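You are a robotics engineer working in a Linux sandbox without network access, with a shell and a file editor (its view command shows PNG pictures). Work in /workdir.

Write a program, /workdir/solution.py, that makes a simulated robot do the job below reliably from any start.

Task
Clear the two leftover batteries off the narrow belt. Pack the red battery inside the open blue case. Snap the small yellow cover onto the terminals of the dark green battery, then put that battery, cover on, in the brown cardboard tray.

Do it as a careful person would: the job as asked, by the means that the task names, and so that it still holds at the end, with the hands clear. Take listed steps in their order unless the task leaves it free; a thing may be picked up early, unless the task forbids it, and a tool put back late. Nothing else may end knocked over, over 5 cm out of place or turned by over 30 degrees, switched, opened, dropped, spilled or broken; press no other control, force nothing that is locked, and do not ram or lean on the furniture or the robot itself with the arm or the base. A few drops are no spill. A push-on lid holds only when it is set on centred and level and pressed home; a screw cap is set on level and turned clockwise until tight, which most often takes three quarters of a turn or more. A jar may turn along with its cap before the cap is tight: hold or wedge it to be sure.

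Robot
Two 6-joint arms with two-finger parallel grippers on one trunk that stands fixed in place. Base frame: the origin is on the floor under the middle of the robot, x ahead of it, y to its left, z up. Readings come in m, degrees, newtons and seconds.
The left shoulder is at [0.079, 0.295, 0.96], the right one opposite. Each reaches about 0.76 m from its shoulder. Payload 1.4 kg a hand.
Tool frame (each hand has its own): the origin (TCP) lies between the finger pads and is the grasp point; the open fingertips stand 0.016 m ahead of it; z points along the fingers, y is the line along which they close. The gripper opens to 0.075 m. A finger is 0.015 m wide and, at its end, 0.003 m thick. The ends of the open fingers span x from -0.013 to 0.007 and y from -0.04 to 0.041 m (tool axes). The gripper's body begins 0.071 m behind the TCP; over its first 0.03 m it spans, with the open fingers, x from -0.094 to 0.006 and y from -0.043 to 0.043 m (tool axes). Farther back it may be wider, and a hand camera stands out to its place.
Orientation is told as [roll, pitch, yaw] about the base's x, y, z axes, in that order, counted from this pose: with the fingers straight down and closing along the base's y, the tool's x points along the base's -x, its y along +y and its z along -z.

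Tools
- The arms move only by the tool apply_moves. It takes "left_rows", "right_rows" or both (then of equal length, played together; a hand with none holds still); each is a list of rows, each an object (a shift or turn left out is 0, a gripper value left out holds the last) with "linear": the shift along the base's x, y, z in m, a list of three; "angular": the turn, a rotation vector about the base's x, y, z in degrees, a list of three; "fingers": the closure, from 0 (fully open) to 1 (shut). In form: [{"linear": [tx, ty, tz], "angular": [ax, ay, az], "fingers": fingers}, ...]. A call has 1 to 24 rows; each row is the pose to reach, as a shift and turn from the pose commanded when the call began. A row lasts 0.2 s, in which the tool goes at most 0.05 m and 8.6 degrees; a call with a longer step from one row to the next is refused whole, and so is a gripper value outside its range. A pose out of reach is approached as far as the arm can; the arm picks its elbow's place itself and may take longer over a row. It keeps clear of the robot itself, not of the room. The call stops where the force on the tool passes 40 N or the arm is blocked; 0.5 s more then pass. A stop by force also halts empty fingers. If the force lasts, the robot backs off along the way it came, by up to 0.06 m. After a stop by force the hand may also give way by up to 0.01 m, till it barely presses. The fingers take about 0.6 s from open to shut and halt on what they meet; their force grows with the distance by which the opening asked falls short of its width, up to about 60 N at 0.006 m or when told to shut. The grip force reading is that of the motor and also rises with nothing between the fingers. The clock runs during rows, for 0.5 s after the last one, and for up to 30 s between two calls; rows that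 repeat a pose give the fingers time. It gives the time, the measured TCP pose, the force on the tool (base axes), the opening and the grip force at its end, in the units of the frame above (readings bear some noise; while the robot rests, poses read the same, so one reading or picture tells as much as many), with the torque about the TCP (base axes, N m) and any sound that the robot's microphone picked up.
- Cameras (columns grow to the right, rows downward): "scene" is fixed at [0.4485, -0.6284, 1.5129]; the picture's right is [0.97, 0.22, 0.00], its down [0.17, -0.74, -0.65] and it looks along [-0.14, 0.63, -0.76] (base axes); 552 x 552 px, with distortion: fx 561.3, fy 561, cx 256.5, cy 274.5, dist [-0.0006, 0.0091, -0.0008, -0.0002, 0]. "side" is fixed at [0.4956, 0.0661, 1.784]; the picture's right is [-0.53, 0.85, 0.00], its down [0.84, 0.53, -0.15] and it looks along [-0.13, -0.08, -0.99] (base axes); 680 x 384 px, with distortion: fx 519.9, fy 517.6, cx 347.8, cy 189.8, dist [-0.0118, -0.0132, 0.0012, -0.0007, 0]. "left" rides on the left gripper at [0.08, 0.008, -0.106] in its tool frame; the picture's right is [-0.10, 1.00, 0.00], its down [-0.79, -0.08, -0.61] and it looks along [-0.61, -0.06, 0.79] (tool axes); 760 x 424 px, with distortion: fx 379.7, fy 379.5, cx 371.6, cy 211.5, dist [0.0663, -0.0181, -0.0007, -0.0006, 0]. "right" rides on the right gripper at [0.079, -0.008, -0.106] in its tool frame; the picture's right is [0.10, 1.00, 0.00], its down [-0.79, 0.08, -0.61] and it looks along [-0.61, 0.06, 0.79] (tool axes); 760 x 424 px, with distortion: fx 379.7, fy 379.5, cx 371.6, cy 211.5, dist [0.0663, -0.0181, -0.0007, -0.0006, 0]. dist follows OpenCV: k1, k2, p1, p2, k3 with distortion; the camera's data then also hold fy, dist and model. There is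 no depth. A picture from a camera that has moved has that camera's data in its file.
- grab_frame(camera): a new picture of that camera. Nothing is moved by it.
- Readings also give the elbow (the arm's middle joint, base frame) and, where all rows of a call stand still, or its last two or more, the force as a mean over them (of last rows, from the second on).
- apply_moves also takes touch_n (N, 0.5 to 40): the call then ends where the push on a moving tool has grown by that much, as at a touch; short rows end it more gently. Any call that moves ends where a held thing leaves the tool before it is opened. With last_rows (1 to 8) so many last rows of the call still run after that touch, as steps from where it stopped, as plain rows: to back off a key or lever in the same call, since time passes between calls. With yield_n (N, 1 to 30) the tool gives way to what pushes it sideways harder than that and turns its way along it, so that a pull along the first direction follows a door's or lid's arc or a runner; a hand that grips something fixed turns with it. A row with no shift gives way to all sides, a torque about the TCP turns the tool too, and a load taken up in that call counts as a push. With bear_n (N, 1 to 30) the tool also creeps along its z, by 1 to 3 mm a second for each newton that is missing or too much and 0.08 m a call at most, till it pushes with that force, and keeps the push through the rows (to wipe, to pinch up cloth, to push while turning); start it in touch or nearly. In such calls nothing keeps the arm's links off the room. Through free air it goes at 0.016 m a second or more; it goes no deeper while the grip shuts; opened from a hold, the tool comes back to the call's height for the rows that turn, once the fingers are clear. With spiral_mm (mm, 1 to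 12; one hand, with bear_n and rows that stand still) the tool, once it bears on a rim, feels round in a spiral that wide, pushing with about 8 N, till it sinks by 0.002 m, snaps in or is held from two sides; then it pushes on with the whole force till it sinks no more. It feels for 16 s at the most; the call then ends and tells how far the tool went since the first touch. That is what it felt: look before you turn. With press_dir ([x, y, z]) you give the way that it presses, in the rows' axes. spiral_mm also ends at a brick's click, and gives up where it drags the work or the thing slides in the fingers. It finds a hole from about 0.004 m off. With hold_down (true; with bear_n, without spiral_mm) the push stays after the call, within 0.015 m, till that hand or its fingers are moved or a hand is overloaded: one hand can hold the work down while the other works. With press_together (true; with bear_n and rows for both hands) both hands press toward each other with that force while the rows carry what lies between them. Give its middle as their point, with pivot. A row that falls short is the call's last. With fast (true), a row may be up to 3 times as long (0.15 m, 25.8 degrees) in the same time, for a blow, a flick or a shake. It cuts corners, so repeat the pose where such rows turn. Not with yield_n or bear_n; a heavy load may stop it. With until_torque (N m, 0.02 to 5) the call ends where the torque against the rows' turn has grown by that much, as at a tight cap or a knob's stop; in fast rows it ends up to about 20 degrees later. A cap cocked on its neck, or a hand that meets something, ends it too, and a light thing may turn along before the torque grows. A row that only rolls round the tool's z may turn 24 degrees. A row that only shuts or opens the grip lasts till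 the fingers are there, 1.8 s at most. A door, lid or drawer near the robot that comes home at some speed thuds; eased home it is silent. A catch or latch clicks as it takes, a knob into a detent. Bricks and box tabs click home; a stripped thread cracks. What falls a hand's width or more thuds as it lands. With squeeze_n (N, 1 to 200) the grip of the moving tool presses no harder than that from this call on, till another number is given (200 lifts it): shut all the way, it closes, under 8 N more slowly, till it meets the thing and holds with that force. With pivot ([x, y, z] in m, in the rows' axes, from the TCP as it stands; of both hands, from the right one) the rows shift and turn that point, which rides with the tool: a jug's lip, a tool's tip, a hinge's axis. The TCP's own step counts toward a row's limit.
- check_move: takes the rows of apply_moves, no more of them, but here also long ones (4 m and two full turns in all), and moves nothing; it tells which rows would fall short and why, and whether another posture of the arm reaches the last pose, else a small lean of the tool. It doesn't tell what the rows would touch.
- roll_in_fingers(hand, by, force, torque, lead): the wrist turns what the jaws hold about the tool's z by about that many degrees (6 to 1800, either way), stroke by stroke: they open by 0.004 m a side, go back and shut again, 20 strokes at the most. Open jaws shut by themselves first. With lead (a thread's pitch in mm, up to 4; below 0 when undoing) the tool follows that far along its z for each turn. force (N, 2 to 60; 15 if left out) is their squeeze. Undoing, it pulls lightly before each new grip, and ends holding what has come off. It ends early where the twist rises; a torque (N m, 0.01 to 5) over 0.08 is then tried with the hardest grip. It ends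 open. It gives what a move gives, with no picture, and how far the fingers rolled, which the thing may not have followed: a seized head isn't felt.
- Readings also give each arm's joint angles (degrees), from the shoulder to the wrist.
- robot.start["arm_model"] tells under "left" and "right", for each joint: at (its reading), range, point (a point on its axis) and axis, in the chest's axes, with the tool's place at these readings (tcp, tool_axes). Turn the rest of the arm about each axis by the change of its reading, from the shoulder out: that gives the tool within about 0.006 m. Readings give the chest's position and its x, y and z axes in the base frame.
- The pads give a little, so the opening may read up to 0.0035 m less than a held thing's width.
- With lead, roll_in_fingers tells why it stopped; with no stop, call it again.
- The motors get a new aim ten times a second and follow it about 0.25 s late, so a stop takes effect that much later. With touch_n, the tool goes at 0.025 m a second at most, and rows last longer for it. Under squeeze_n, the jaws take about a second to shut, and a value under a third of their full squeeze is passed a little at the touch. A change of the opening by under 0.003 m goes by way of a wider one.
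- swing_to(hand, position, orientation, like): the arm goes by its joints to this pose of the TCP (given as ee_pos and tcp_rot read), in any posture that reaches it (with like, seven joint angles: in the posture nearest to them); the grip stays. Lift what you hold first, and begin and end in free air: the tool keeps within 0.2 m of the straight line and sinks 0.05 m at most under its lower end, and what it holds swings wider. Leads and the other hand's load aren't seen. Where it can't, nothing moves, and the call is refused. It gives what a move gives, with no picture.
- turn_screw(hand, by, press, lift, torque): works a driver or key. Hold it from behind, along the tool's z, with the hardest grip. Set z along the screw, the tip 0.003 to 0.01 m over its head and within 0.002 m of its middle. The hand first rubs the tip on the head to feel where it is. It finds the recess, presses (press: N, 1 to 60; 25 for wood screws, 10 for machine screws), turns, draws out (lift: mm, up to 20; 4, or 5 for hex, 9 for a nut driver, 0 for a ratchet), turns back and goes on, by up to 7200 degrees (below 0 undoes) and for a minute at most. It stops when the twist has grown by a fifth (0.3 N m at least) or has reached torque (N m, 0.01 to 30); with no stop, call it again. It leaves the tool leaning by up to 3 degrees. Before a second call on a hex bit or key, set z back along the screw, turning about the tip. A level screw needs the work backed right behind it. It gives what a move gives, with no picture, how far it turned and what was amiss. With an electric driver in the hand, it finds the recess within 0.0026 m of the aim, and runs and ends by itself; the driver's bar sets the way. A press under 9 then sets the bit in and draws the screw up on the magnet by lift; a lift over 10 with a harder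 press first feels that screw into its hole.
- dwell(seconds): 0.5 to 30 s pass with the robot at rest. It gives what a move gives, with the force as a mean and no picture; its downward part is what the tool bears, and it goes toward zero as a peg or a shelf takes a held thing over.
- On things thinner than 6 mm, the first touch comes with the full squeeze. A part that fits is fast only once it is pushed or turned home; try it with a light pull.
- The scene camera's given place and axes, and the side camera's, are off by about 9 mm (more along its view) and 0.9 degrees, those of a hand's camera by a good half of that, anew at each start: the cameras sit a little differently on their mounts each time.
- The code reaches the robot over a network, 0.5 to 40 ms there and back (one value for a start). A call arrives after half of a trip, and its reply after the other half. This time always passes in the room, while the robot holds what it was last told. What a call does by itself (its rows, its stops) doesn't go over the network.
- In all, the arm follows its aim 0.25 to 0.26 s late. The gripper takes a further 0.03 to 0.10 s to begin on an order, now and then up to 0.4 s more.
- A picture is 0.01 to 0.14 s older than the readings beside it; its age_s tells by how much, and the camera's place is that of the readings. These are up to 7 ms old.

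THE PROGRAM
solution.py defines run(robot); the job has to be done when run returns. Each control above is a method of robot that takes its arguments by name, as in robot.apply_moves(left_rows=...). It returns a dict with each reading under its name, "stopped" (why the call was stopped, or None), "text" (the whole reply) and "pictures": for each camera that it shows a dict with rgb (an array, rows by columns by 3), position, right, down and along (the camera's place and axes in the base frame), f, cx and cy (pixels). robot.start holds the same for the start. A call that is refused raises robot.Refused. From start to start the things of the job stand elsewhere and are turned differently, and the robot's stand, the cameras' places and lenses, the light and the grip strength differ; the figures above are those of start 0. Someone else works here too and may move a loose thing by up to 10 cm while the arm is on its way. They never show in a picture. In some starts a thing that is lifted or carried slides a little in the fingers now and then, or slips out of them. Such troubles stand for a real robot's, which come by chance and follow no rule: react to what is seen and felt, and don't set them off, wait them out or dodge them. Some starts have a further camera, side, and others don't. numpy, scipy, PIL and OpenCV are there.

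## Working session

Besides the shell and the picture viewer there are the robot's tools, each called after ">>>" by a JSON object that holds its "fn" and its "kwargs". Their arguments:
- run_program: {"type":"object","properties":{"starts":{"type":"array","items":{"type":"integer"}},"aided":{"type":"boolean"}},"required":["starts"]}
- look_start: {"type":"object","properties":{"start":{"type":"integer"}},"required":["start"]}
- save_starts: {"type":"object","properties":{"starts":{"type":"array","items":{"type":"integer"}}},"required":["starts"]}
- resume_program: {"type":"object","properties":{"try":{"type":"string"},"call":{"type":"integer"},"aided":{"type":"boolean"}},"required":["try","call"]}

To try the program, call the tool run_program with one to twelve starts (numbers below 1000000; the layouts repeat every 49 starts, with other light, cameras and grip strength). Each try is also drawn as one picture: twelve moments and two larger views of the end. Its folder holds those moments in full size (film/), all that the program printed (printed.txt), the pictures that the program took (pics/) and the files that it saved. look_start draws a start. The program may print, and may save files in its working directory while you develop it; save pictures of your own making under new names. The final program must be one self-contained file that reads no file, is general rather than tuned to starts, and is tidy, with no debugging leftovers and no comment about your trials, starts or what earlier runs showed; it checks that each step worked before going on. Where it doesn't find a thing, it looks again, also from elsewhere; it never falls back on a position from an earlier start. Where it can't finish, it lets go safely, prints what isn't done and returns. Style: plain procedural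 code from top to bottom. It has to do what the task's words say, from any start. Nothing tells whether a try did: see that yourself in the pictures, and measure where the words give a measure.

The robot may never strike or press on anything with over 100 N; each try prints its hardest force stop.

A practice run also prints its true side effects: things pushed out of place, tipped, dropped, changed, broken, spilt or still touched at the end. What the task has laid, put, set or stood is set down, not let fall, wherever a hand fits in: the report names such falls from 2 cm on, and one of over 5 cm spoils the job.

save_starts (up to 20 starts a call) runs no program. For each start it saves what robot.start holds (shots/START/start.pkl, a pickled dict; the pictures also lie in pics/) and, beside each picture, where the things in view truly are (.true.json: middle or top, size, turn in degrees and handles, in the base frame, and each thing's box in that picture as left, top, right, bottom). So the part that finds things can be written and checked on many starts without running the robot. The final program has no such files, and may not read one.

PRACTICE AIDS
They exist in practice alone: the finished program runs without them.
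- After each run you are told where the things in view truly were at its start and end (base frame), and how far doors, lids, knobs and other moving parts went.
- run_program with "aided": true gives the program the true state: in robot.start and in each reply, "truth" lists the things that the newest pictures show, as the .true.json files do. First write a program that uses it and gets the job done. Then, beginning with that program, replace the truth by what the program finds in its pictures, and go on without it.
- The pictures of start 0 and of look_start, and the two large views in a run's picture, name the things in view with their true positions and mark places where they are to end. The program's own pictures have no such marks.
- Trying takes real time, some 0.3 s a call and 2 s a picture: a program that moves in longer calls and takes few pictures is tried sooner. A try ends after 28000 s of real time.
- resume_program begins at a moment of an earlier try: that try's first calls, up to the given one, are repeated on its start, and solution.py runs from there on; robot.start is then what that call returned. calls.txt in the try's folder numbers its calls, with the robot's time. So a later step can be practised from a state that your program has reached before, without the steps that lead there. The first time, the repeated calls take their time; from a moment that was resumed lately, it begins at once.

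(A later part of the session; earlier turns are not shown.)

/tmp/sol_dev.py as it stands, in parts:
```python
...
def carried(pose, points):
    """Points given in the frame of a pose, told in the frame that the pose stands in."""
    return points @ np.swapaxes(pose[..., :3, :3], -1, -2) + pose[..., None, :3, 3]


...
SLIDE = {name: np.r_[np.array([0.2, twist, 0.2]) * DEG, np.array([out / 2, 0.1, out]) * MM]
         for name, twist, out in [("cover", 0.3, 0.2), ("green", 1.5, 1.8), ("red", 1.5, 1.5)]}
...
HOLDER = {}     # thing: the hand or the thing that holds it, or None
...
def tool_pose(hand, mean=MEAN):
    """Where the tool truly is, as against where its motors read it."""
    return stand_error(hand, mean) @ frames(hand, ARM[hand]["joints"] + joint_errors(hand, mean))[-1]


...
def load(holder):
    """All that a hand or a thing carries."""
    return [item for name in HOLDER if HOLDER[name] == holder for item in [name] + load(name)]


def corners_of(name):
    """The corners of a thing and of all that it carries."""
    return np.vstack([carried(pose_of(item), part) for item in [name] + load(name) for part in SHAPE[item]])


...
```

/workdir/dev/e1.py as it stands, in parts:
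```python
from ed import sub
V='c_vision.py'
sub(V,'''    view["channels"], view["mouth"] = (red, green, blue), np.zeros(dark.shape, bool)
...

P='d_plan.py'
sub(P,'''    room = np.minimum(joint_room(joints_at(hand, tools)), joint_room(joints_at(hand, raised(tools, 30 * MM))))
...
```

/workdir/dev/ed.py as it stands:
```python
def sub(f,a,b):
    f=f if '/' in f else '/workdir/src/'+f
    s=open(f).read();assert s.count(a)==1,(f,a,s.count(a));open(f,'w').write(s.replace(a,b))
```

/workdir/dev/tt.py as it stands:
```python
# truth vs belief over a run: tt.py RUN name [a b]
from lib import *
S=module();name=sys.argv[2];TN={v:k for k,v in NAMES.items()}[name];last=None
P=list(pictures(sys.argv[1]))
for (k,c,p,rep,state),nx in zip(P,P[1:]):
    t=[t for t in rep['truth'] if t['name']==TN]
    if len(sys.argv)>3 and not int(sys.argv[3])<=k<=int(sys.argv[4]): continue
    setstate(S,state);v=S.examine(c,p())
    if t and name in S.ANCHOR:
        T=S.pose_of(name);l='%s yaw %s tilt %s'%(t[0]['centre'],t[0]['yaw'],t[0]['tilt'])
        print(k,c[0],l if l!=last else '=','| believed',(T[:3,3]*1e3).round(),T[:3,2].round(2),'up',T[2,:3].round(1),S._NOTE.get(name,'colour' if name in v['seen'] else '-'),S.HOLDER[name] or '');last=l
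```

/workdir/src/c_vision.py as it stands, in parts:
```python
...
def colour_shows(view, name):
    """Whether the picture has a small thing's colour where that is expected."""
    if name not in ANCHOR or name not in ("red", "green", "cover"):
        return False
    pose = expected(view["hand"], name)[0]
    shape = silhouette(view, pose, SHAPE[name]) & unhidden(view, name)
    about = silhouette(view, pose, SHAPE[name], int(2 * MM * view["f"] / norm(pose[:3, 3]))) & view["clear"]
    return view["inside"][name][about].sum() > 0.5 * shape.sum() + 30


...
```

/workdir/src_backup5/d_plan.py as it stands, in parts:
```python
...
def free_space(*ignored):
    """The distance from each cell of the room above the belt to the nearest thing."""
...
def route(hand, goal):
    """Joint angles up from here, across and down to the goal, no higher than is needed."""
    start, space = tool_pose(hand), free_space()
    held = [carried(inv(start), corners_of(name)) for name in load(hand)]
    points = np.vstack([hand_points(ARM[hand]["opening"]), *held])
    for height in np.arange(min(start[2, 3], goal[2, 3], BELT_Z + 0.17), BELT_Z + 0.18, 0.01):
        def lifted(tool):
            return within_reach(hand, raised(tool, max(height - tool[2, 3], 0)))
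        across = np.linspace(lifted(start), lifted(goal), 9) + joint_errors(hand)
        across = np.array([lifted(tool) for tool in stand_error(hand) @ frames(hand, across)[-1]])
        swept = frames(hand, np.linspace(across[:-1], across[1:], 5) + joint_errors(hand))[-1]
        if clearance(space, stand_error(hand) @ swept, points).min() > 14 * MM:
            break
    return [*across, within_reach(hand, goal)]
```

View /workdir/dev/m.png

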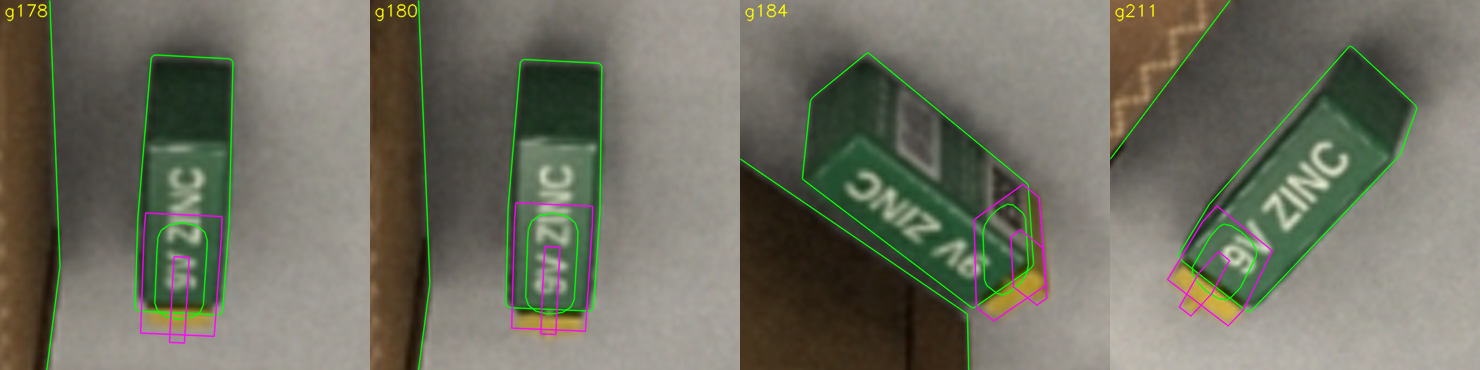

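```bash
cd /workdir/dev; python3 - <<'E'
from ed import sub
sub('c_vision.py','''    return view["inside"][name][about].sum() > 0.5 * shape.sum() + 30
''','''    behind_battery = HOLDER[name] == "green" and pose[:3, 2] @ pose[:3, 3] > 0
    return view["inside"][name][about].sum() > 30 + (0 if behind_battery else 0.5 * shape.sum())
''')
sub('d_plan.py','''    """Joint angles up from here, across and down to the goal, no higher than is needed."""
    start, space = tool_pose(hand), free_space()
    held = [carried(inv(start), corners_of(name)) for name in load(hand)]
''','''    """Joint angles up from here, across and down to the goal, high enough even if the load slides down."""
    start, space = tool_pose(hand), free_space()
    held = [carried(inv(start), corners_of(name) - slid * SLIDE[name][5] * Z) for name in load(hand) for slid in (0, 8)]
''')
E
OMP_NUM_THREADS=1 python3 tt.py 025_start10 cover 176 213; python3 mk.py hook.py foot.py
```

```text
178 r [0.595, -0.305, 0.748] yaw 55.0 tilt 90 | believed [ 553. -302.  786.] [ 0. -0.  1.] up [ 0. -0.  1.] - green
180 r = | believed [ 553. -302.  786.] [ 0.01 -0.01  1.  ] up [ 0. -0.  1.] - green
182 r = | believed [ 553. -302.  786.] [ 0.01 -0.01  1.  ] up [ 0. -0.  1.] - green
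184 r = | believed [ 592. -302.  748.] [ 1.   -0.02 -0.01] up [ 1. -0. -0.] colour green
188 l = | believed [ 592. -302.  748.] [ 1.   -0.02 -0.01] up [ 1. -0. -0.] - green
190 l = | believed [ 592. -302.  748.] [ 1.   -0.02 -0.01] up [ 1. -0. -0.] colour green
192 l = | believed [ 592. -302.  748.] [ 1.   -0.02 -0.01] up [ 1. -0. -0.] - green
195 r = | believed [ 591. -302.  748.] [ 1.   -0.02 -0.01] up [ 1. -0. -0.] - green
197 r = | believed [ 592. -303.  748.] [ 1.   -0.02 -0.01] up [ 1. -0. -0.] - green
199 r = | believed [ 592. -303.  748.] [ 1.   -0.02 -0.01] up [ 1. -0. -0.] - green
202 l = | believed [ 592. -303.  748.] [ 1.   -0.02 -0.01] up [ 1. -0. -0.] - green
204 l = | believed [ 592. -303.  748.] [ 1.   -0.02 -0.01] up [ 1. -0. -0.] - green
206 l = | believed [ 592. -303.  748.] [ 1.   -0.02 -0.01] up [ 1. -0. -0.] - green
209 r = | believed [ 592. -303.  748.] [ 1.   -0.02 -0.01] up [ 1. -0. -0.] - green
211 r = | believed [ 592. -302.  748.] [1.   0.   0.02] up [ 1. -0.  0.] colour green
213 r = | believed [ 592. -302.  748.] [1.   0.   0.01] up [ 1. -0.  0.] - green
1513 lines
unused ['_N']
```

>>> {"fn": "run_program", "kwargs": {"starts": [57,58,59,61,62,64,66,75,85,102]}}

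```text
start 57: the program ran to its end; ended at 200 s after 161 calls; force stops 0; side effects: none; picture: runs/026_start57/film.png
truly, at the start (base frame, m): block battery middle [0.61, 0.025, 0.744], turned -177.0 degrees; blue battery case top [0.562, 0.266, 0.738], turned -139.0 degrees; used battery middle [0.578, 0.098, 0.759], turned -29.0 degrees; shipping tray top [0.58, -0.396, 0.739], turned -96.0 degrees; terminal cover middle [0.52, -0.1, 0.741], turned -90.0 degrees; battery case middle [0.562, 0.266, 0.748], turned -139.0 degrees
truly, at the end (base frame, m): block battery middle [0.569, 0.26, 0.748], turned 128.0 degrees; blue battery case top [0.562, 0.266, 0.738], turned -139.0 degrees; used battery middle [0.58, -0.396, 0.763], turned -13.0 degrees; shipping tray top [0.58, -0.396, 0.739], turned -96.0 degrees; terminal cover middle [0.58, -0.396, 0.791], turned 167.0 degrees; shipping tray middle [0.58, -0.396, 0.77], turned -96.0 degrees; battery case middle [0.562, 0.266, 0.748], turned -139.0 degrees
#10 survey:0 #47 red:2 #79 cap:2 #128 cap:1 #160 green:0 | calls 161 pics 33 cpu 24

start 58: the program ran to its end; ended at 170 s after 136 calls; force stops 0; side effects: none; picture: runs/026_start58/film.png
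truly, at the start (base frame, m): block battery middle [0.539, 0.164, 0.744], turned -38.0 degrees; blue battery case top [0.527, 0.281, 0.738], turned -37.0 degrees; used battery middle [0.454, 0.118, 0.759], turned 103.0 degrees; shipping tray top [0.509, -0.203, 0.74], turned 69.0 degrees; terminal cover middle [0.47, -0.05, 0.741], turned -90.0 degrees; shipping tray middle [0.509, -0.203, 0.771], turned 69.0 degrees; battery case middle [0.527, 0.281, 0.748], turned -37.0 degrees
truly, at the end (base frame, m): block battery middle [0.525, 0.276, 0.748], turned 52.0 degrees; blue battery case top [0.527, 0.281, 0.738], turned -37.0 degrees; used battery middle [0.509, -0.203, 0.764], turned -28.0 degrees; shipping tray top [0.509, -0.203, 0.74], turned 69.0 degrees; terminal cover middle [0.509, -0.203, 0.791], turned 152.0 degrees; battery case middle [0.527, 0.281, 0.748], turned -37.0 degrees; shipping tray middle [0.509, -0.203, 0.771], turned 69.0 degrees
truly, parts that move: infeed mode selector turns from -35 (shut) to 35 (open) degrees: -35 at the start, -35 to -35 on the way, -35 at the end; infeed start button slides from 0 (shut) to 3 (open) mm: -0 at the start, -0 to -0 on the way, -0 at the end; infeed emergency stop slides from 0 (shut) to 6 (open) mm: 0 at the start, 0 to 0 on the way, 0 at the end; infeed main switch turns from 0 (shut) to 90 (open) degrees: 90 at the start, 90 to 90 on the way, 90 at the end
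#10 survey:1 #42 red:2 #95 cap:1 #135 green:0 | calls 136 pics 26 cpu 17

start 59: the program ran to its end; ended at 226 s after 170 calls; force stops 0; side effects: none; picture: runs/026_start59/film.png
truly, at the start (base frame, m): block battery middle [0.563, 0.017, 0.744], turned 42.0 degrees; blue battery case top [0.585, 0.279, 0.738], turned 20.0 degrees; used battery middle [0.596, -0.153, 0.759], turned -59.0 degrees; shipping tray top [0.529, -0.434, 0.74], turned -89.0 degrees; terminal cover middle [0.52, -0.15, 0.741], turned -90.0 degrees; shipping tray middle [0.529, -0.434, 0.771], turned -89.0 degrees; battery case middle [0.585, 0.279, 0.748], turned 20.0 degrees
truly, at the end (base frame, m): block battery middle [0.57, 0.274, 0.748], turned 23.0 degrees; blue battery case top [0.585, 0.279, 0.738], turned 20.0 degrees; used battery middle [0.531, -0.434, 0.764], turned -176.0 degrees; shipping tray top [0.529, -0.434, 0.74], turned -89.0 degrees; terminal cover middle [0.531, -0.434, 0.791], turned -177.0 degrees; shipping tray middle [0.529, -0.434, 0.771], turned -89.0 degrees; battery case middle [0.585, 0.279, 0.748], turned 20.0 degrees
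truly, parts that move: infeed mode selector turns from -35 (shut) to 35 (open) degrees: -35 at the start, -35 to -35 on the way, -35 at the end; infeed start button slides from 0 (shut) to 3 (open) mm: -0 at the start, -0 to -0 on the way, -0 at the end; infeed emergency stop slides from 0 (shut) to 6 (open) mm: 0 at the start, 0 to 0 on the way, 0 at the end
#10 survey:0 #51 red:2 #87 cap:2 #139 cap:1 #169 green:0 | calls 170 pics 37 cpu 30

start 61: the program ran to its end; ended at 174 s after 132 calls; force stops 0; side effects: none; picture: runs/026_start61/film.png
truly, at the start (base frame, m): block battery middle [0.455, 0.011, 0.744], turned 85.0 degrees; blue battery case top [0.504, 0.301, 0.738], turned 42.0 degrees; used battery middle [0.517, -0.021, 0.759], turned 159.0 degrees; shipping tray top [0.503, -0.262, 0.74], turned 0.0 degrees; terminal cover middle [0.47, -0.1, 0.741], turned -90.0 degrees; shipping tray middle [0.503, -0.262, 0.771], turned 0.0 degrees; battery case middle [0.504, 0.301, 0.748], turned 42.0 degrees
truly, at the end (base frame, m): block battery middle [0.505, 0.303, 0.748], turned 135.0 degrees; blue battery case top [0.504, 0.301, 0.738], turned 42.0 degrees; used battery middle [0.504, -0.26, 0.764], turned -94.0 degrees; shipping tray top [0.503, -0.262, 0.74], turned 0.0 degrees; terminal cover middle [0.504, -0.26, 0.791], turned 85.0 degrees; shipping tray middle [0.503, -0.262, 0.771], turned 0.0 degrees; battery case middle [0.504, 0.301, 0.748], turned 42.0 degrees
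truly, parts that move: infeed start button slides from 0 (shut) to 3 (open) mm: -0 at the start, -0 to -0 on the way, -0 at the end; infeed mode selector turns from -35 (shut) to 35 (open) degrees: -35 at the start, -35 to -35 on the way, -35 at the end; infeed emergency stop slides from 0 (shut) to 6 (open) mm: 0 at the start, 0 to 0 on the way, 0 at the end; infeed main switch turns from 0 (shut) to 90 (open) degrees: 90 at the start, 90 to 90 on the way, 90 at the end
#10 survey:0 #45 red:2 #99 cap:1 #131 green:0 | calls 132 pics 27 cpu 17

start 62: the program ran to its end; ended at 204 s after 162 calls; force stops 0; side effects: none; picture: runs/026_start62/film.png
truly, at the start (base frame, m): block battery middle [0.552, 0.094, 0.744], turned 80.0 degrees; blue battery case top [0.529, 0.286, 0.739], turned 141.0 degrees; used battery middle [0.587, 0.026, 0.759], turned 169.0 degrees; shipping tray top [0.556, -0.324, 0.74], turned -59.0 degrees; terminal cover middle [0.52, -0.1, 0.741], turned -90.0 degrees; shipping tray middle [0.556, -0.324, 0.771], turned -59.0 degrees; battery case middle [0.529, 0.286, 0.749], turned 141.0 degrees
truly, at the end (base frame, m): block battery middle [0.528, 0.286, 0.748], turned -127.0 degrees; blue battery case top [0.529, 0.286, 0.739], turned 141.0 degrees; used battery middle [0.54, -0.299, 0.764], turned -148.0 degrees; shipping tray top [0.556, -0.324, 0.74], turned -59.0 degrees; terminal cover middle [0.54, -0.299, 0.791], turned -149.0 degrees; battery case middle [0.529, 0.286, 0.749], turned 141.0 degrees; shipping tray middle [0.556, -0.324, 0.771], turned -59.0 degrees
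truly, parts that move: infeed mode selector turns from -35 (shut) to 35 (open) degrees: -35 at the start, -35 to -35 on the way, -35 at the end; infeed start button slides from 0 (shut) to 3 (open) mm: -0 at the start, -0 to -0 on the way, -0 at the end; infeed emergency stop slides from 0 (shut) to 6 (open) mm: 0 at the start, 0 to 0 on the way, 0 at the end; infeed main switch turns from 0 (shut) to 90 (open) degrees: 90 at the start, 90 to 90 on the way, 90 at the end
#10 survey:0 #46 red:2 #77 cap:2 #131 cap:1 #161 green:0 | calls 162 pics 34 cpu 24

start 64: the program ran to its end; ended at 176 s after 136 calls; force stops 0; side effects: none; picture: runs/026_start64/film.png
truly, at the start (base frame, m): block battery middle [0.513, 0.087, 0.744], turned -153.0 degrees; blue battery case top [0.563, 0.351, 0.738], turned -56.0 degrees; used battery middle [0.48, 0.16, 0.76], turned 81.0 degrees; shipping tray top [0.566, -0.311, 0.74], turned 169.0 degrees; terminal cover middle [0.52, -0.05, 0.741], turned -90.0 degrees; battery case middle [0.563, 0.351, 0.748], turned -56.0 degrees
truly, at the end (base frame, m): block battery middle [0.562, 0.353, 0.748], turned -145.0 degrees; blue battery case top [0.563, 0.351, 0.738], turned -56.0 degrees; used battery middle [0.569, -0.31, 0.764], turned -10.0 degrees; shipping tray top [0.566, -0.311, 0.74], turned 169.0 degrees; terminal cover middle [0.569, -0.31, 0.791], turned 172.0 degrees; shipping tray middle [0.566, -0.311, 0.771], turned 169.0 degrees; battery case middle [0.563, 0.351, 0.748], turned -56.0 degrees
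truly, parts that move: infeed start button slides from 0 (shut) to 3 (open) mm: -0 at the start, -0 to -0 on the way, -0 at the end; infeed mode selector turns from -35 (shut) to 35 (open) degrees: -35 at the start, -35 to -35 on the way, -35 at the end; infeed emergency stop slides from 0 (shut) to 6 (open) mm: 0 at the start, 0 to 0 on the way, 0 at the end; infeed main switch turns from 0 (shut) to 90 (open) degrees: 90 at the start, 90 to 90 on the way, 90 at the end
#10 survey:2 #43 red:2 #90 cap:1 #135 green:0 | calls 136 pics 28 cpu 21

start 66: the program ran to its end; ended at 208 s after 161 calls; force stops 0; side effects: none; picture: runs/026_start66/film.png
truly, at the start (base frame, m): block battery middle [0.613, 0.078, 0.744], turned 87.0 degrees; blue battery case top [0.555, 0.287, 0.738], turned -63.0 degrees; used battery middle [0.523, 0.04, 0.759], turned -138.0 degrees; shipping tray top [0.556, -0.244, 0.74], turned 168.0 degrees; terminal cover middle [0.52, -0.05, 0.741], turned -90.0 degrees; shipping tray middle [0.556, -0.244, 0.771], turned 168.0 degrees; battery case middle [0.555, 0.287, 0.748], turned -63.0 degrees
truly, at the end (base frame, m): block battery middle [0.548, 0.302, 0.748], turned 112.0 degrees; blue battery case top [0.555, 0.287, 0.738], turned -63.0 degrees; used battery middle [0.525, -0.238, 0.764], turned 167.0 degrees; shipping tray top [0.556, -0.244, 0.74], turned 168.0 degrees; terminal cover middle [0.525, -0.238, 0.791], turned -11.0 degrees; battery case middle [0.555, 0.287, 0.748], turned -63.0 degrees; shipping tray middle [0.556, -0.244, 0.771], turned 168.0 degrees
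truly, parts that move: infeed start button slides from 0 (shut) to 3 (open) mm: -0 at the start, -0 to -0 on the way, -0 at the end; infeed mode selector turns from -35 (shut) to 35 (open) degrees: -35 at the start, -35 to -35 on the way, -35 at the end; infeed emergency stop slides from 0 (shut) to 6 (open) mm: 0 at the start, 0 to 0 on the way, 0 at the end; infeed main switch turns from 0 (shut) to 90 (open) degrees: 90 at the start, 90 to 90 on the way, 90 at the end
#10 survey:0 #43 red:2 #81 cap:2 #124 cap:1 #160 green:0 | calls 161 pics 34 cpu 25

start 75: the program ran to its end; ended at 150 s after 124 calls; force stops 0; side effects: none; picture: runs/026_start75/film.png
truly, at the start (base frame, m): block battery middle [0.531, -0.025, 0.744], turned -12.0 degrees; blue battery case top [0.502, 0.207, 0.738], turned -101.0 degrees; used battery middle [0.435, -0.032, 0.759], turned 46.0 degrees; shipping tray top [0.533, -0.336, 0.739], turned 85.0 degrees; terminal cover middle [0.47, -0.15, 0.741], turned -90.0 degrees; battery case middle [0.502, 0.207, 0.748], turned -101.0 degrees; shipping tray middle [0.533, -0.336, 0.77], turned 85.0 degrees
truly, at the end (base frame, m): block battery middle [0.499, 0.207, 0.748], turned -15.0 degrees; blue battery case top [0.502, 0.207, 0.738], turned -101.0 degrees; used battery middle [0.53, -0.337, 0.763], turned -10.0 degrees; shipping tray top [0.533, -0.336, 0.739], turned 85.0 degrees; terminal cover middle [0.53, -0.337, 0.791], turned 169.0 degrees; shipping tray middle [0.533, -0.336, 0.77], turned 85.0 degrees; battery case middle [0.502, 0.207, 0.748], turned -101.0 degrees
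truly, parts that move: infeed start button slides from 0 (shut) to 3 (open) mm: -0 at the start, -0 to -0 on the way, -0 at the end; infeed mode selector turns from -35 (shut) to 35 (open) degrees: -35 at the start, -35 to -35 on the way, -35 at the end; infeed emergency stop slides from 0 (shut) to 6 (open) mm: 0 at the start, 0 to 0 on the way, 0 at the end; infeed main switch turns from 0 (shut) to 90 (open) degrees: 90 at the start, 90 to 90 on the way, 90 at the end
#10 survey:0 #44 red:2 #92 cap:1 #123 green:0 | calls 124 pics 27 cpu 17

start 85: the program ran to its end; ended at 196 s after 157 calls; force stops 0; side effects: none; picture: runs/026_start85/film.png
truly, at the start (base frame, m): block battery middle [0.489, 0.166, 0.744], turned -77.0 degrees; blue battery case top [0.531, 0.269, 0.738], turned 114.0 degrees; used battery middle [0.606, -0.014, 0.759], turned 168.0 degrees; shipping tray top [0.55, -0.242, 0.74], turned 93.0 degrees; terminal cover middle [0.52, -0.1, 0.741], turned -90.0 degrees; shipping tray middle [0.55, -0.242, 0.771], turned 93.0 degrees; battery case middle [0.531, 0.269, 0.748], turned 114.0 degrees
truly, at the end (base frame, m): block battery middle [0.531, 0.267, 0.748], turned 30.0 degrees; blue battery case top [0.531, 0.269, 0.738], turned 114.0 degrees; used battery middle [0.548, -0.24, 0.764], turned -82.0 degrees; shipping tray top [0.55, -0.242, 0.74], turned 93.0 degrees; terminal cover middle [0.548, -0.24, 0.791], turned 98.0 degrees; battery case middle [0.531, 0.269, 0.748], turned 114.0 degrees; shipping tray middle [0.55, -0.242, 0.771], turned 93.0 degrees
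truly, parts that move: infeed mode selector turns from -35 (shut) to 35 (open) degrees: -35 at the start, -35 to -35 on the way, -35 at the end; infeed start button slides from 0 (shut) to 3 (open) mm: -0 at the start, -0 to -0 on the way, -0 at the end; infeed emergency stop slides from 0 (shut) to 6 (open) mm: 0 at the start, 0 to 0 on the way, 0 at the end
#10 survey:0 #45 red:2 #77 cap:2 #124 cap:1 #156 green:0 | calls 157 pics 32 cpu 21

start 102: the program ran to its end; ended at 161 s after 123 calls; force stops 0; side effects: none; picture: runs/026_start102/film.png
truly, at the start (base frame, m): block battery middle [0.458, 0.106, 0.744], turned 128.0 degrees; blue battery case top [0.485, 0.248, 0.738], turned -116.0 degrees; used battery middle [0.451, 0.038, 0.759], turned -58.0 degrees; shipping tray top [0.449, -0.36, 0.739], turned -89.0 degrees; terminal cover middle [0.42, -0.1, 0.741], turned -90.0 degrees; battery case middle [0.485, 0.248, 0.748], turned -116.0 degrees; shipping tray middle [0.449, -0.36, 0.77], turned -89.0 degrees
truly, at the end (base frame, m): block battery middle [0.485, 0.251, 0.748], turned 154.0 degrees; blue battery case top [0.485, 0.248, 0.738], turned -116.0 degrees; used battery middle [0.448, -0.362, 0.764], turned -83.0 degrees; shipping tray top [0.449, -0.36, 0.739], turned -89.0 degrees; terminal cover middle [0.448, -0.362, 0.791], turned -82.0 degrees; shipping tray middle [0.449, -0.36, 0.77], turned -89.0 degrees; battery case middle [0.485, 0.248, 0.748], turned -116.0 degrees; tape measure middle [0.65, 0.155, 0.768], turned -90.0 degrees
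truly, parts that move: infeed mode selector turns from -35 (shut) to 35 (open) degrees: -35 at the start, -35 to -35 on the way, -35 at the end; infeed start button slides from 0 (shut) to 3 (open) mm: -0 at the start, -0 to -0 on the way, -0 at the end; infeed emergency stop slides from 0 (shut) to 6 (open) mm: 0 at the start, 0 to 0 on the way, 0 at the end
#17 Setback: the red battery has moved
#10 survey:0 #49 red:2 #94 cap:1 #122 green:0 | calls 123 pics 28 cpu 19
```

>>> {"fn": "run_program", "kwargs": {"starts": [98,99,100,101,103,104,105,109,112,114,116,117]}}

```text
start 98: the program ran to its end; ended at 168 s after 132 calls; force stops 0; side effects: none; picture: runs/027_start98/film.png
truly, at the start (base frame, m): block battery middle [0.483, 0.078, 0.744], turned 78.0 degrees; blue battery case top [0.448, 0.31, 0.738], turned 75.0 degrees; used battery middle [0.432, 0.109, 0.759], turned 100.0 degrees; shipping tray top [0.47, -0.254, 0.739], turned -89.0 degrees; terminal cover middle [0.42, -0.05, 0.741], turned -90.0 degrees; battery case middle [0.448, 0.31, 0.748], turned 75.0 degrees; shipping tray middle [0.47, -0.254, 0.77], turned -89.0 degrees
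truly, at the end (base frame, m): block battery middle [0.448, 0.31, 0.748], turned 76.0 degrees; blue battery case top [0.448, 0.31, 0.738], turned 75.0 degrees; used battery middle [0.464, -0.253, 0.763], turned -2.0 degrees; shipping tray top [0.47, -0.254, 0.739], turned -89.0 degrees; terminal cover middle [0.464, -0.253, 0.791], turned 180.0 degrees; battery case middle [0.448, 0.31, 0.748], turned 75.0 degrees; shipping tray middle [0.47, -0.254, 0.77], turned -89.0 degrees
truly, parts that move: infeed start button slides from 0 (shut) to 3 (open) mm: -0 at the start, -0 to -0 on the way, -0 at the end; infeed mode selector turns from -35 (shut) to 35 (open) degrees: -35 at the start, -35 to -35 on the way, -35 at the end; infeed emergency stop slides from 0 (shut) to 6 (open) mm: 0 at the start, 0 to 0 on the way, 0 at the end; infeed main switch turns from 0 (shut) to 90 (open) degrees: 90 at the start, 90 to 90 on the way, 90 at the end
#10 survey:0 #48 red:2 #99 cap:1 #131 green:0 | calls 132 pics 30 cpu 20

start 99: the program ran to its end; ended at 302 s after 233 calls; force stops 0; side effects: none; picture: runs/027_start99/film.png
truly, at the start (base frame, m): block battery middle [0.459, 0.109, 0.744], turned -84.0 degrees; blue battery case top [0.479, 0.252, 0.738], turned -80.0 degrees; used battery middle [0.463, 0.026, 0.759], turned -53.0 degrees; shipping tray top [0.512, -0.223, 0.74], turned 0.0 degrees; terminal cover middle [0.47, -0.1, 0.741], turned -90.0 degrees; battery case middle [0.479, 0.252, 0.748], turned -80.0 degrees; shipping tray middle [0.512, -0.223, 0.771], turned 0.0 degrees
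truly, at the end (base frame, m): block battery middle [0.479, 0.251, 0.748], turned 7.0 degrees; blue battery case top [0.479, 0.252, 0.738], turned -80.0 degrees; used battery middle [0.511, -0.223, 0.764], turned 0.0 degrees; shipping tray top [0.512, -0.223, 0.74], turned 0.0 degrees; terminal cover middle [0.511, -0.223, 0.791], turned -1.0 degrees; battery case middle [0.479, 0.252, 0.748], turned -80.0 degrees; shipping tray middle [0.512, -0.223, 0.771], turned 0.0 degrees
truly, parts that move: infeed mode selector turns from -35 (shut) to 35 (open) degrees: -35 at the start, -35 to -35 on the way, -35 at the end; infeed start button slides from 0 (shut) to 3 (open) mm: -0 at the start, -0 to -0 on the way, -0 at the end; infeed emergency stop slides from 0 (shut) to 6 (open) mm: 0 at the start, 0 to 0 on the way, 0 at the end; infeed main switch turns from 0 (shut) to 90 (open) degrees: 90 at the start, 90 to 90 on the way, 90 at the end
#24 Setback: stopped in row 5 (left hand): the held thing left the tool; the commanded pose is now the measured one
#45 Setback: stopped in row 5 (left hand): the held thing left the tool; the commanded pose is now the measured one
#67 Setback: stopped in row 5 (left hand): the held thing left the tool; the commanded pose is now the measured one
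#10 survey:0 #83 survey:0 #117 red:2 #149 cap:2 #201 cap:1 #232 green:0 | calls 233 pics 50 cpu 36

start 100: the program ran to its end; ended at 263 s after 213 calls; force stops 0; side effects: none; picture: runs/027_start100/film.png
truly, at the start (base frame, m): block battery middle [0.463, 0.248, 0.744], turned 139.0 degrees; blue battery case top [0.486, 0.353, 0.739], turned -169.0 degrees; used battery middle [0.556, 0.117, 0.759], turned -164.0 degrees; shipping tray top [0.505, -0.204, 0.74], turned 111.0 degrees; terminal cover middle [0.47, -0.05, 0.741], turned -90.0 degrees; battery case middle [0.486, 0.353, 0.748], turned -169.0 degrees; shipping tray middle [0.505, -0.204, 0.771], turned 111.0 degrees
truly, at the end (base frame, m): block battery middle [0.484, 0.354, 0.748], turned -76.0 degrees; blue battery case top [0.486, 0.353, 0.738], turned -169.0 degrees; used battery middle [0.505, -0.206, 0.764], turned 119.0 degrees; shipping tray top [0.505, -0.204, 0.74], turned 111.0 degrees; battery case middle [0.486, 0.353, 0.748], turned -169.0 degrees; terminal cover middle [0.505, -0.206, 0.791], turned -63.0 degrees; shipping tray middle [0.505, -0.204, 0.771], turned 111.0 degrees
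truly, parts that move: infeed mode selector turns from -35 (shut) to 35 (open) degrees: -35 at the start, -35 to -35 on the way, -35 at the end; infeed start button slides from 0 (shut) to 3 (open) mm: -0 at the start, -0 to -0 on the way, -0 at the end; infeed emergency stop slides from 0 (shut) to 6 (open) mm: 0 at the start, 0 to 0 on the way, 0 at the end; infeed main switch turns from 0 (shut) to 90 (open) degrees: 90 at the start, 90 to 90 on the way, 90 at the end
#14 Setback: the red battery is not where it was
#51 Setback: the left hand reaches no place for the red battery
#10 survey:0 #86 survey:0 #123 red:2 #178 cap:1 #212 green:0 | calls 213 pics 43 cpu 31

start 101: the program ran to its end; ended at 200 s after 160 calls; force stops 0; side effects: none; picture: runs/027_start101/film.png
truly, at the start (base frame, m): block battery middle [0.54, 0.063, 0.744], turned -82.0 degrees; blue battery case top [0.589, 0.183, 0.738], turned 66.0 degrees; used battery middle [0.61, 0.006, 0.759], turned -132.0 degrees; shipping tray top [0.546, -0.372, 0.74], turned 5.0 degrees; terminal cover middle [0.52, -0.1, 0.741], turned -90.0 degrees; shipping tray middle [0.546, -0.372, 0.771], turned 5.0 degrees
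truly, at the end (base frame, m): block battery middle [0.589, 0.181, 0.748], turned -19.0 degrees; blue battery case top [0.589, 0.183, 0.738], turned 66.0 degrees; used battery middle [0.547, -0.371, 0.764], turned -169.0 degrees; shipping tray top [0.546, -0.372, 0.74], turned 5.0 degrees; terminal cover middle [0.547, -0.371, 0.791], turned -170.0 degrees; shipping tray middle [0.546, -0.372, 0.771], turned 5.0 degrees; battery case middle [0.589, 0.183, 0.748], turned 66.0 degrees
truly, parts that move: infeed mode selector turns from -35 (shut) to 35 (open) degrees: -35 at the start, -35 to -35 on the way, -35 at the end; infeed start button slides from 0 (shut) to 3 (open) mm: -0 at the start, -0 to -0 on the way, -0 at the end; infeed emergency stop slides from 0 (shut) to 6 (open) mm: 0 at the start, 0 to 0 on the way, 0 at the end
#10 survey:0 #45 red:2 #76 cap:2 #129 cap:1 #159 green:0 | calls 160 pics 34 cpu 25

start 103: the program ran to its end; ended at 201 s after 158 calls; force stops 0; side effects: none; picture: runs/027_start103/film.png
truly, at the start (base frame, m): block battery middle [0.523, 0.174, 0.744], turned -133.0 degrees; blue battery case top [0.51, 0.321, 0.738], turned 57.0 degrees; used battery middle [0.578, 0.089, 0.759], turned -91.0 degrees; shipping tray top [0.497, -0.229, 0.74], turned -104.0 degrees; terminal cover middle [0.47, -0.05, 0.741], turned -90.0 degrees; shipping tray middle [0.497, -0.229, 0.771], turned -104.0 degrees; battery case middle [0.51, 0.321, 0.748], turned 57.0 degrees
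truly, at the end (base frame, m): block battery middle [0.511, 0.322, 0.748], turned 146.0 degrees; blue battery case top [0.51, 0.321, 0.738], turned 57.0 degrees; used battery middle [0.498, -0.231, 0.764], turned 160.0 degrees; shipping tray top [0.497, -0.229, 0.74], turned -104.0 degrees; terminal cover middle [0.498, -0.231, 0.791], turned -19.0 degrees; battery case middle [0.51, 0.321, 0.748], turned 57.0 degrees; shipping tray middle [0.497, -0.229, 0.771], turned -104.0 degrees
truly, parts that move: infeed mode selector turns from -35 (shut) to 35 (open) degrees: -35 at the start, -35 to -35 on the way, -35 at the end; infeed start button slides from 0 (shut) to 3 (open) mm: -0 at the start, -0 to -0 on the way, -0 at the end; infeed emergency stop slides from 0 (shut) to 6 (open) mm: 0 at the start, 0 to 0 on the way, 0 at the end; infeed main switch turns from 0 (shut) to 90 (open) degrees: 90 at the start, 90 to 90 on the way, 90 at the end
#10 survey:0 #41 red:2 #74 cap:2 #120 cap:1 #157 green:0 | calls 158 pics 35 cpu 23

start 104: the program ran to its end; ended at 178 s after 132 calls; force stops 0; side effects: none; picture: runs/027_start104/film.png
truly, at the start (base frame, m): block battery middle [0.544, 0.048, 0.744], turned -88.0 degrees; blue battery case top [0.552, 0.323, 0.738], turned 116.0 degrees; used battery middle [0.524, 0.107, 0.759], turned 172.0 degrees; shipping tray top [0.501, -0.309, 0.74], turned 114.0 degrees; terminal cover middle [0.47, -0.1, 0.741], turned -90.0 degrees; tape measure middle [0.624, 0.1, 0.768], turned -90.0 degrees; battery case middle [0.552, 0.323, 0.748], turned 116.0 degrees; shipping tray middle [0.501, -0.309, 0.771], turned 114.0 degrees
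truly, at the end (base frame, m): block battery middle [0.552, 0.323, 0.748], turned 23.0 degrees; blue battery case top [0.552, 0.323, 0.738], turned 116.0 degrees; used battery middle [0.498, -0.31, 0.764], turned 114.0 degrees; shipping tray top [0.501, -0.309, 0.74], turned 114.0 degrees; terminal cover middle [0.498, -0.31, 0.791], turned -65.0 degrees; shipping tray middle [0.501, -0.309, 0.771], turned 114.0 degrees; battery case middle [0.552, 0.323, 0.748], turned 116.0 degrees
truly, parts that move: infeed start button slides from 0 (shut) to 3 (open) mm: -0 at the start, -0 to -0 on the way, -0 at the end; infeed mode selector turns from -35 (shut) to 35 (open) degrees: -35 at the start, -35 to -35 on the way, -35 at the end
#10 survey:0 #42 red:2 #90 cap:1 #131 green:0 | calls 132 pics 27 cpu 21

start 105: the program ran to its end; ended at 208 s after 160 calls; force stops 0; side effects: none; picture: runs/027_start105/film.png
truly, at the start (base frame, m): block battery middle [0.53, 0.015, 0.744], turned 35.0 degrees; blue battery case top [0.591, 0.18, 0.738], turned -13.0 degrees; used battery middle [0.579, -0.042, 0.759], turned 36.0 degrees; shipping tray top [0.543, -0.29, 0.74], turned -101.0 degrees; terminal cover middle [0.52, -0.15, 0.741], turned -90.0 degrees; shipping tray middle [0.543, -0.29, 0.771], turned -101.0 degrees; battery case middle [0.591, 0.18, 0.748], turned -13.0 degrees
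truly, at the end (base frame, m): block battery middle [0.608, 0.176, 0.748], turned 87.0 degrees; blue battery case top [0.591, 0.18, 0.738], turned -13.0 degrees; used battery middle [0.543, -0.29, 0.764], turned 82.0 degrees; shipping tray top [0.543, -0.29, 0.74], turned -101.0 degrees; terminal cover middle [0.543, -0.29, 0.791], turned 82.0 degrees; shipping tray middle [0.543, -0.29, 0.771], turned -101.0 degrees; battery case middle [0.591, 0.18, 0.748], turned -13.0 degrees
truly, parts that move: infeed mode selector turns from -35 (shut) to 35 (open) degrees: -35 at the start, -35 to -35 on the way, -35 at the end; infeed start button slides from 0 (shut) to 3 (open) mm: -0 at the start, -0 to -0 on the way, -0 at the end; infeed emergency stop slides from 0 (shut) to 6 (open) mm: 0 at the start, 0 to 0 on the way, 0 at the end; infeed main switch turns from 0 (shut) to 90 (open) degrees: 90 at the start, 90 to 90 on the way, 90 at the end
#10 survey:0 #42 red:2 #77 cap:2 #124 cap:1 #159 green:0 | calls 160 pics 34 cpu 26

start 109: the program ran to its end; ended at 187 s after 153 calls; force stops 0; side effects: none; picture: runs/027_start109/film.png
truly, at the start (base frame, m): block battery middle [0.534, 0.175, 0.744], turned 97.0 degrees; blue battery case top [0.53, 0.314, 0.738], turned -115.0 degrees; used battery middle [0.577, -0.105, 0.759], turned -4.0 degrees; shipping tray top [0.542, -0.249, 0.74], turned -2.0 degrees; terminal cover middle [0.52, -0.1, 0.741], turned -90.0 degrees; shipping tray middle [0.542, -0.249, 0.771], turned -2.0 degrees; battery case middle [0.53, 0.314, 0.748], turned -115.0 degrees
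truly, at the end (base frame, m): block battery middle [0.53, 0.315, 0.748], turned 153.0 degrees; blue battery case top [0.53, 0.314, 0.738], turned -115.0 degrees; used battery middle [0.542, -0.249, 0.764], turned -3.0 degrees; shipping tray top [0.542, -0.249, 0.74], turned -2.0 degrees; terminal cover middle [0.542, -0.249, 0.791], turned 178.0 degrees; battery case middle [0.53, 0.314, 0.748], turned -115.0 degrees; shipping tray middle [0.542, -0.249, 0.771], turned -2.0 degrees
truly, parts that move: infeed mode selector turns from -35 (shut) to 35 (open) degrees: -35 at the start, -35 to -35 on the way, -35 at the end; infeed start button slides from 0 (shut) to 3 (open) mm: -0 at the start, -0 to -0 on the way, -0 at the end; infeed emergency stop slides from 0 (shut) to 6 (open) mm: 0 at the start, 0 to 0 on the way, 0 at the end; infeed main switch turns from 0 (shut) to 90 (open) degrees: 90 at the start, 90 to 90 on the way, 90 at the end
#10 survey:0 #43 red:2 #74 cap:2 #119 cap:1 #152 green:0 | calls 153 pics 33 cpu 23

start 112: the program ran to its end; ended at 175 s after 140 calls; force stops 0; side effects: none; picture: runs/027_start112/film.png
truly, at the start (base frame, m): block battery middle [0.494, 0.052, 0.744], turned 25.0 degrees; blue battery case top [0.5, 0.262, 0.738], turned 34.0 degrees; used battery middle [0.452, -0.055, 0.759], turned 2.0 degrees; shipping tray top [0.495, -0.336, 0.74], turned -106.0 degrees; terminal cover middle [0.47, -0.1, 0.741], turned -90.0 degrees; shipping tray middle [0.495, -0.336, 0.771], turned -106.0 degrees; battery case middle [0.5, 0.262, 0.748], turned 34.0 degrees
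truly, at the end (base frame, m): block battery middle [0.515, 0.273, 0.748], turned 134.0 degrees; blue battery case top [0.5, 0.262, 0.738], turned 34.0 degrees; used battery middle [0.496, -0.335, 0.764], turned -102.0 degrees; shipping tray top [0.495, -0.336, 0.74], turned -106.0 degrees; terminal cover middle [0.496, -0.335, 0.791], turned -104.0 degrees; shipping tray middle [0.495, -0.336, 0.771], turned -106.0 degrees; battery case middle [0.5, 0.262, 0.748], turned 34.0 degrees
truly, parts that move: infeed start button slides from 0 (shut) to 3 (open) mm: -0 at the start, -0 to -0 on the way, -0 at the end; infeed mode selector turns from -35 (shut) to 35 (open) degrees: -35 at the start, -35 to -35 on the way, -35 at the end; infeed emergency stop slides from 0 (shut) to 6 (open) mm: 0 at the start, 0 to 0 on the way, 0 at the end; infeed main switch turns from 0 (shut) to 90 (open) degrees: 90 at the start, 90 to 90 on the way, 90 at the end
#12 Setback: the red battery is not where it was
#10 survey:0 #48 red:2 #108 cap:1 #139 green:0 | calls 140 pics 27 cpu 21

start 114: the program ran to its end; ended at 274 s after 207 calls; force stops 0; side effects: none; picture: runs/027_start114/film.png
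truly, at the start (base frame, m): block battery middle [0.45, -0.006, 0.744], turned -138.0 degrees; blue battery case top [0.426, 0.221, 0.739], turned -130.0 degrees; used battery middle [0.519, -0.028, 0.759], turned -134.0 degrees; shipping tray top [0.449, -0.417, 0.74], turned -84.0 degrees; terminal cover middle [0.42, -0.15, 0.741], turned -90.0 degrees; battery case middle [0.426, 0.221, 0.749], turned -130.0 degrees; shipping tray middle [0.449, -0.417, 0.771], turned -84.0 degrees
truly, at the end (base frame, m): block battery middle [0.426, 0.221, 0.748], turned 145.0 degrees; blue battery case top [0.426, 0.221, 0.739], turned -130.0 degrees; used battery middle [0.449, -0.416, 0.764], turned 105.0 degrees; shipping tray top [0.449, -0.417, 0.74], turned -84.0 degrees; terminal cover middle [0.45, -0.416, 0.791], turned 106.0 degrees; shipping tray middle [0.449, -0.417, 0.771], turned -84.0 degrees; battery case middle [0.426, 0.221, 0.749], turned -130.0 degrees
truly, parts that move: infeed start button slides from 0 (shut) to 3 (open) mm: -0 at the start, -0 to -0 on the way, -0 at the end; infeed mode selector turns from -35 (shut) to 35 (open) degrees: -35 at the start, -35 to -35 on the way, -35 at the end; infeed emergency stop slides from 0 (shut) to 6 (open) mm: 0 at the start, 0 to 0 on the way, 0 at the end; infeed main switch turns from 0 (shut) to 90 (open) degrees: 90 at the start, 90 to 90 on the way, 90 at the end
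#12 Setback: the red battery is not where it was
#38 Setback: stopped in row 5 (left hand): the held thing left the tool; the commanded pose is now the measured one
#60 Setback: stopped in row 8 (left hand): the held thing left the tool; the commanded pose is now the measured one
#81 Setback: the fingers have missed the red battery
#10 survey:2 #25 survey:0 #95 survey:0 #125 red:2 #176 cap:1 #206 green:0 | calls 207 pics 47 cpu 36

start 116: the program ran to its end; ended at 160 s after 128 calls; force stops 0; side effects: none; picture: runs/027_start116/film.png
truly, at the start (base frame, m): block battery middle [0.518, 0.058, 0.744], turned 135.0 degrees; blue battery case top [0.494, 0.304, 0.738], turned 167.0 degrees; used battery middle [0.387, 0.096, 0.759], turned 158.0 degrees; shipping tray top [0.453, -0.33, 0.74], turned 62.0 degrees; terminal cover middle [0.42, -0.05, 0.741], turned -90.0 degrees; shipping tray middle [0.453, -0.33, 0.771], turned 62.0 degrees; battery case middle [0.494, 0.304, 0.748], turned 167.0 degrees
truly, at the end (base frame, m): block battery middle [0.491, 0.303, 0.748], turned -101.0 degrees; blue battery case top [0.494, 0.304, 0.738], turned 167.0 degrees; used battery middle [0.453, -0.331, 0.764], turned 60.0 degrees; shipping tray top [0.453, -0.33, 0.74], turned 62.0 degrees; terminal cover middle [0.453, -0.331, 0.791], turned -119.0 degrees; shipping tray middle [0.453, -0.33, 0.771], turned 62.0 degrees; battery case middle [0.494, 0.304, 0.748], turned 167.0 degrees
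truly, parts that move: infeed start button slides from 0 (shut) to 3 (open) mm: -0 at the start, -0 to -0 on the way, -0 at the end; infeed mode selector turns from -35 (shut) to 35 (open) degrees: -35 at the start, -35 to -35 on the way, -35 at the end; infeed emergency stop slides from 0 (shut) to 6 (open) mm: 0 at the start, 0 to 0 on the way, 0 at the end
#10 survey:0 #45 red:2 #92 cap:1 #127 green:0 | calls 128 pics 26 cpu 15

start 117: the program ran to its end; ended at 336 s after 267 calls; force stops 0; side effects: none; picture: runs/027_start117/film.png
truly, at the start (base frame, m): block battery middle [0.532, 0.109, 0.744], turned -47.0 degrees; blue battery case top [0.507, 0.296, 0.738], turned 163.0 degrees; used battery middle [0.504, 0.015, 0.759], turned -58.0 degrees; shipping tray top [0.501, -0.271, 0.74], turned 6.0 degrees; terminal cover middle [0.47, -0.05, 0.741], turned -90.0 degrees; shipping tray middle [0.501, -0.271, 0.771], turned 6.0 degrees; battery case middle [0.507, 0.296, 0.748], turned 163.0 degrees
truly, at the end (base frame, m): block battery middle [0.507, 0.298, 0.748], turned -107.0 degrees; blue battery case top [0.507, 0.296, 0.738], turned 163.0 degrees; used battery middle [0.501, -0.272, 0.764], turned 14.0 degrees; shipping tray top [0.501, -0.271, 0.74], turned 6.0 degrees; terminal cover middle [0.501, -0.272, 0.791], turned 15.0 degrees; shipping tray middle [0.501, -0.271, 0.771], turned 6.0 degrees; battery case middle [0.507, 0.296, 0.748], turned 163.0 degrees
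truly, parts that move: infeed mode selector turns from -35 (shut) to 35 (open) degrees: -35 at the start, -35 to -35 on the way, -35 at the end; infeed start button slides from 0 (shut) to 3 (open) mm: -0 at the start, -0 to -0 on the way, -0 at the end; infeed emergency stop slides from 0 (shut) to 6 (open) mm: 0 at the start, 0 to 0 on the way, 0 at the end; infeed main switch turns from 0 (shut) to 90 (open) degrees: 90 at the start, 90 to 90 on the way, 90 at the end
#27 Setback: stopped in row 8 (left hand): the held thing left the tool; the commanded pose is now the measured one
#83 Setback: stopped in row 5 (left hand): the held thing left the tool; the commanded pose is now the measured one
#225 Setback: the fingers have missed the green battery
#10 survey:0 #99 survey:0 #134 red:2 #185 cap:1 #217 green:1 #266 green:0 | calls 267 pics 58 cpu 40
```

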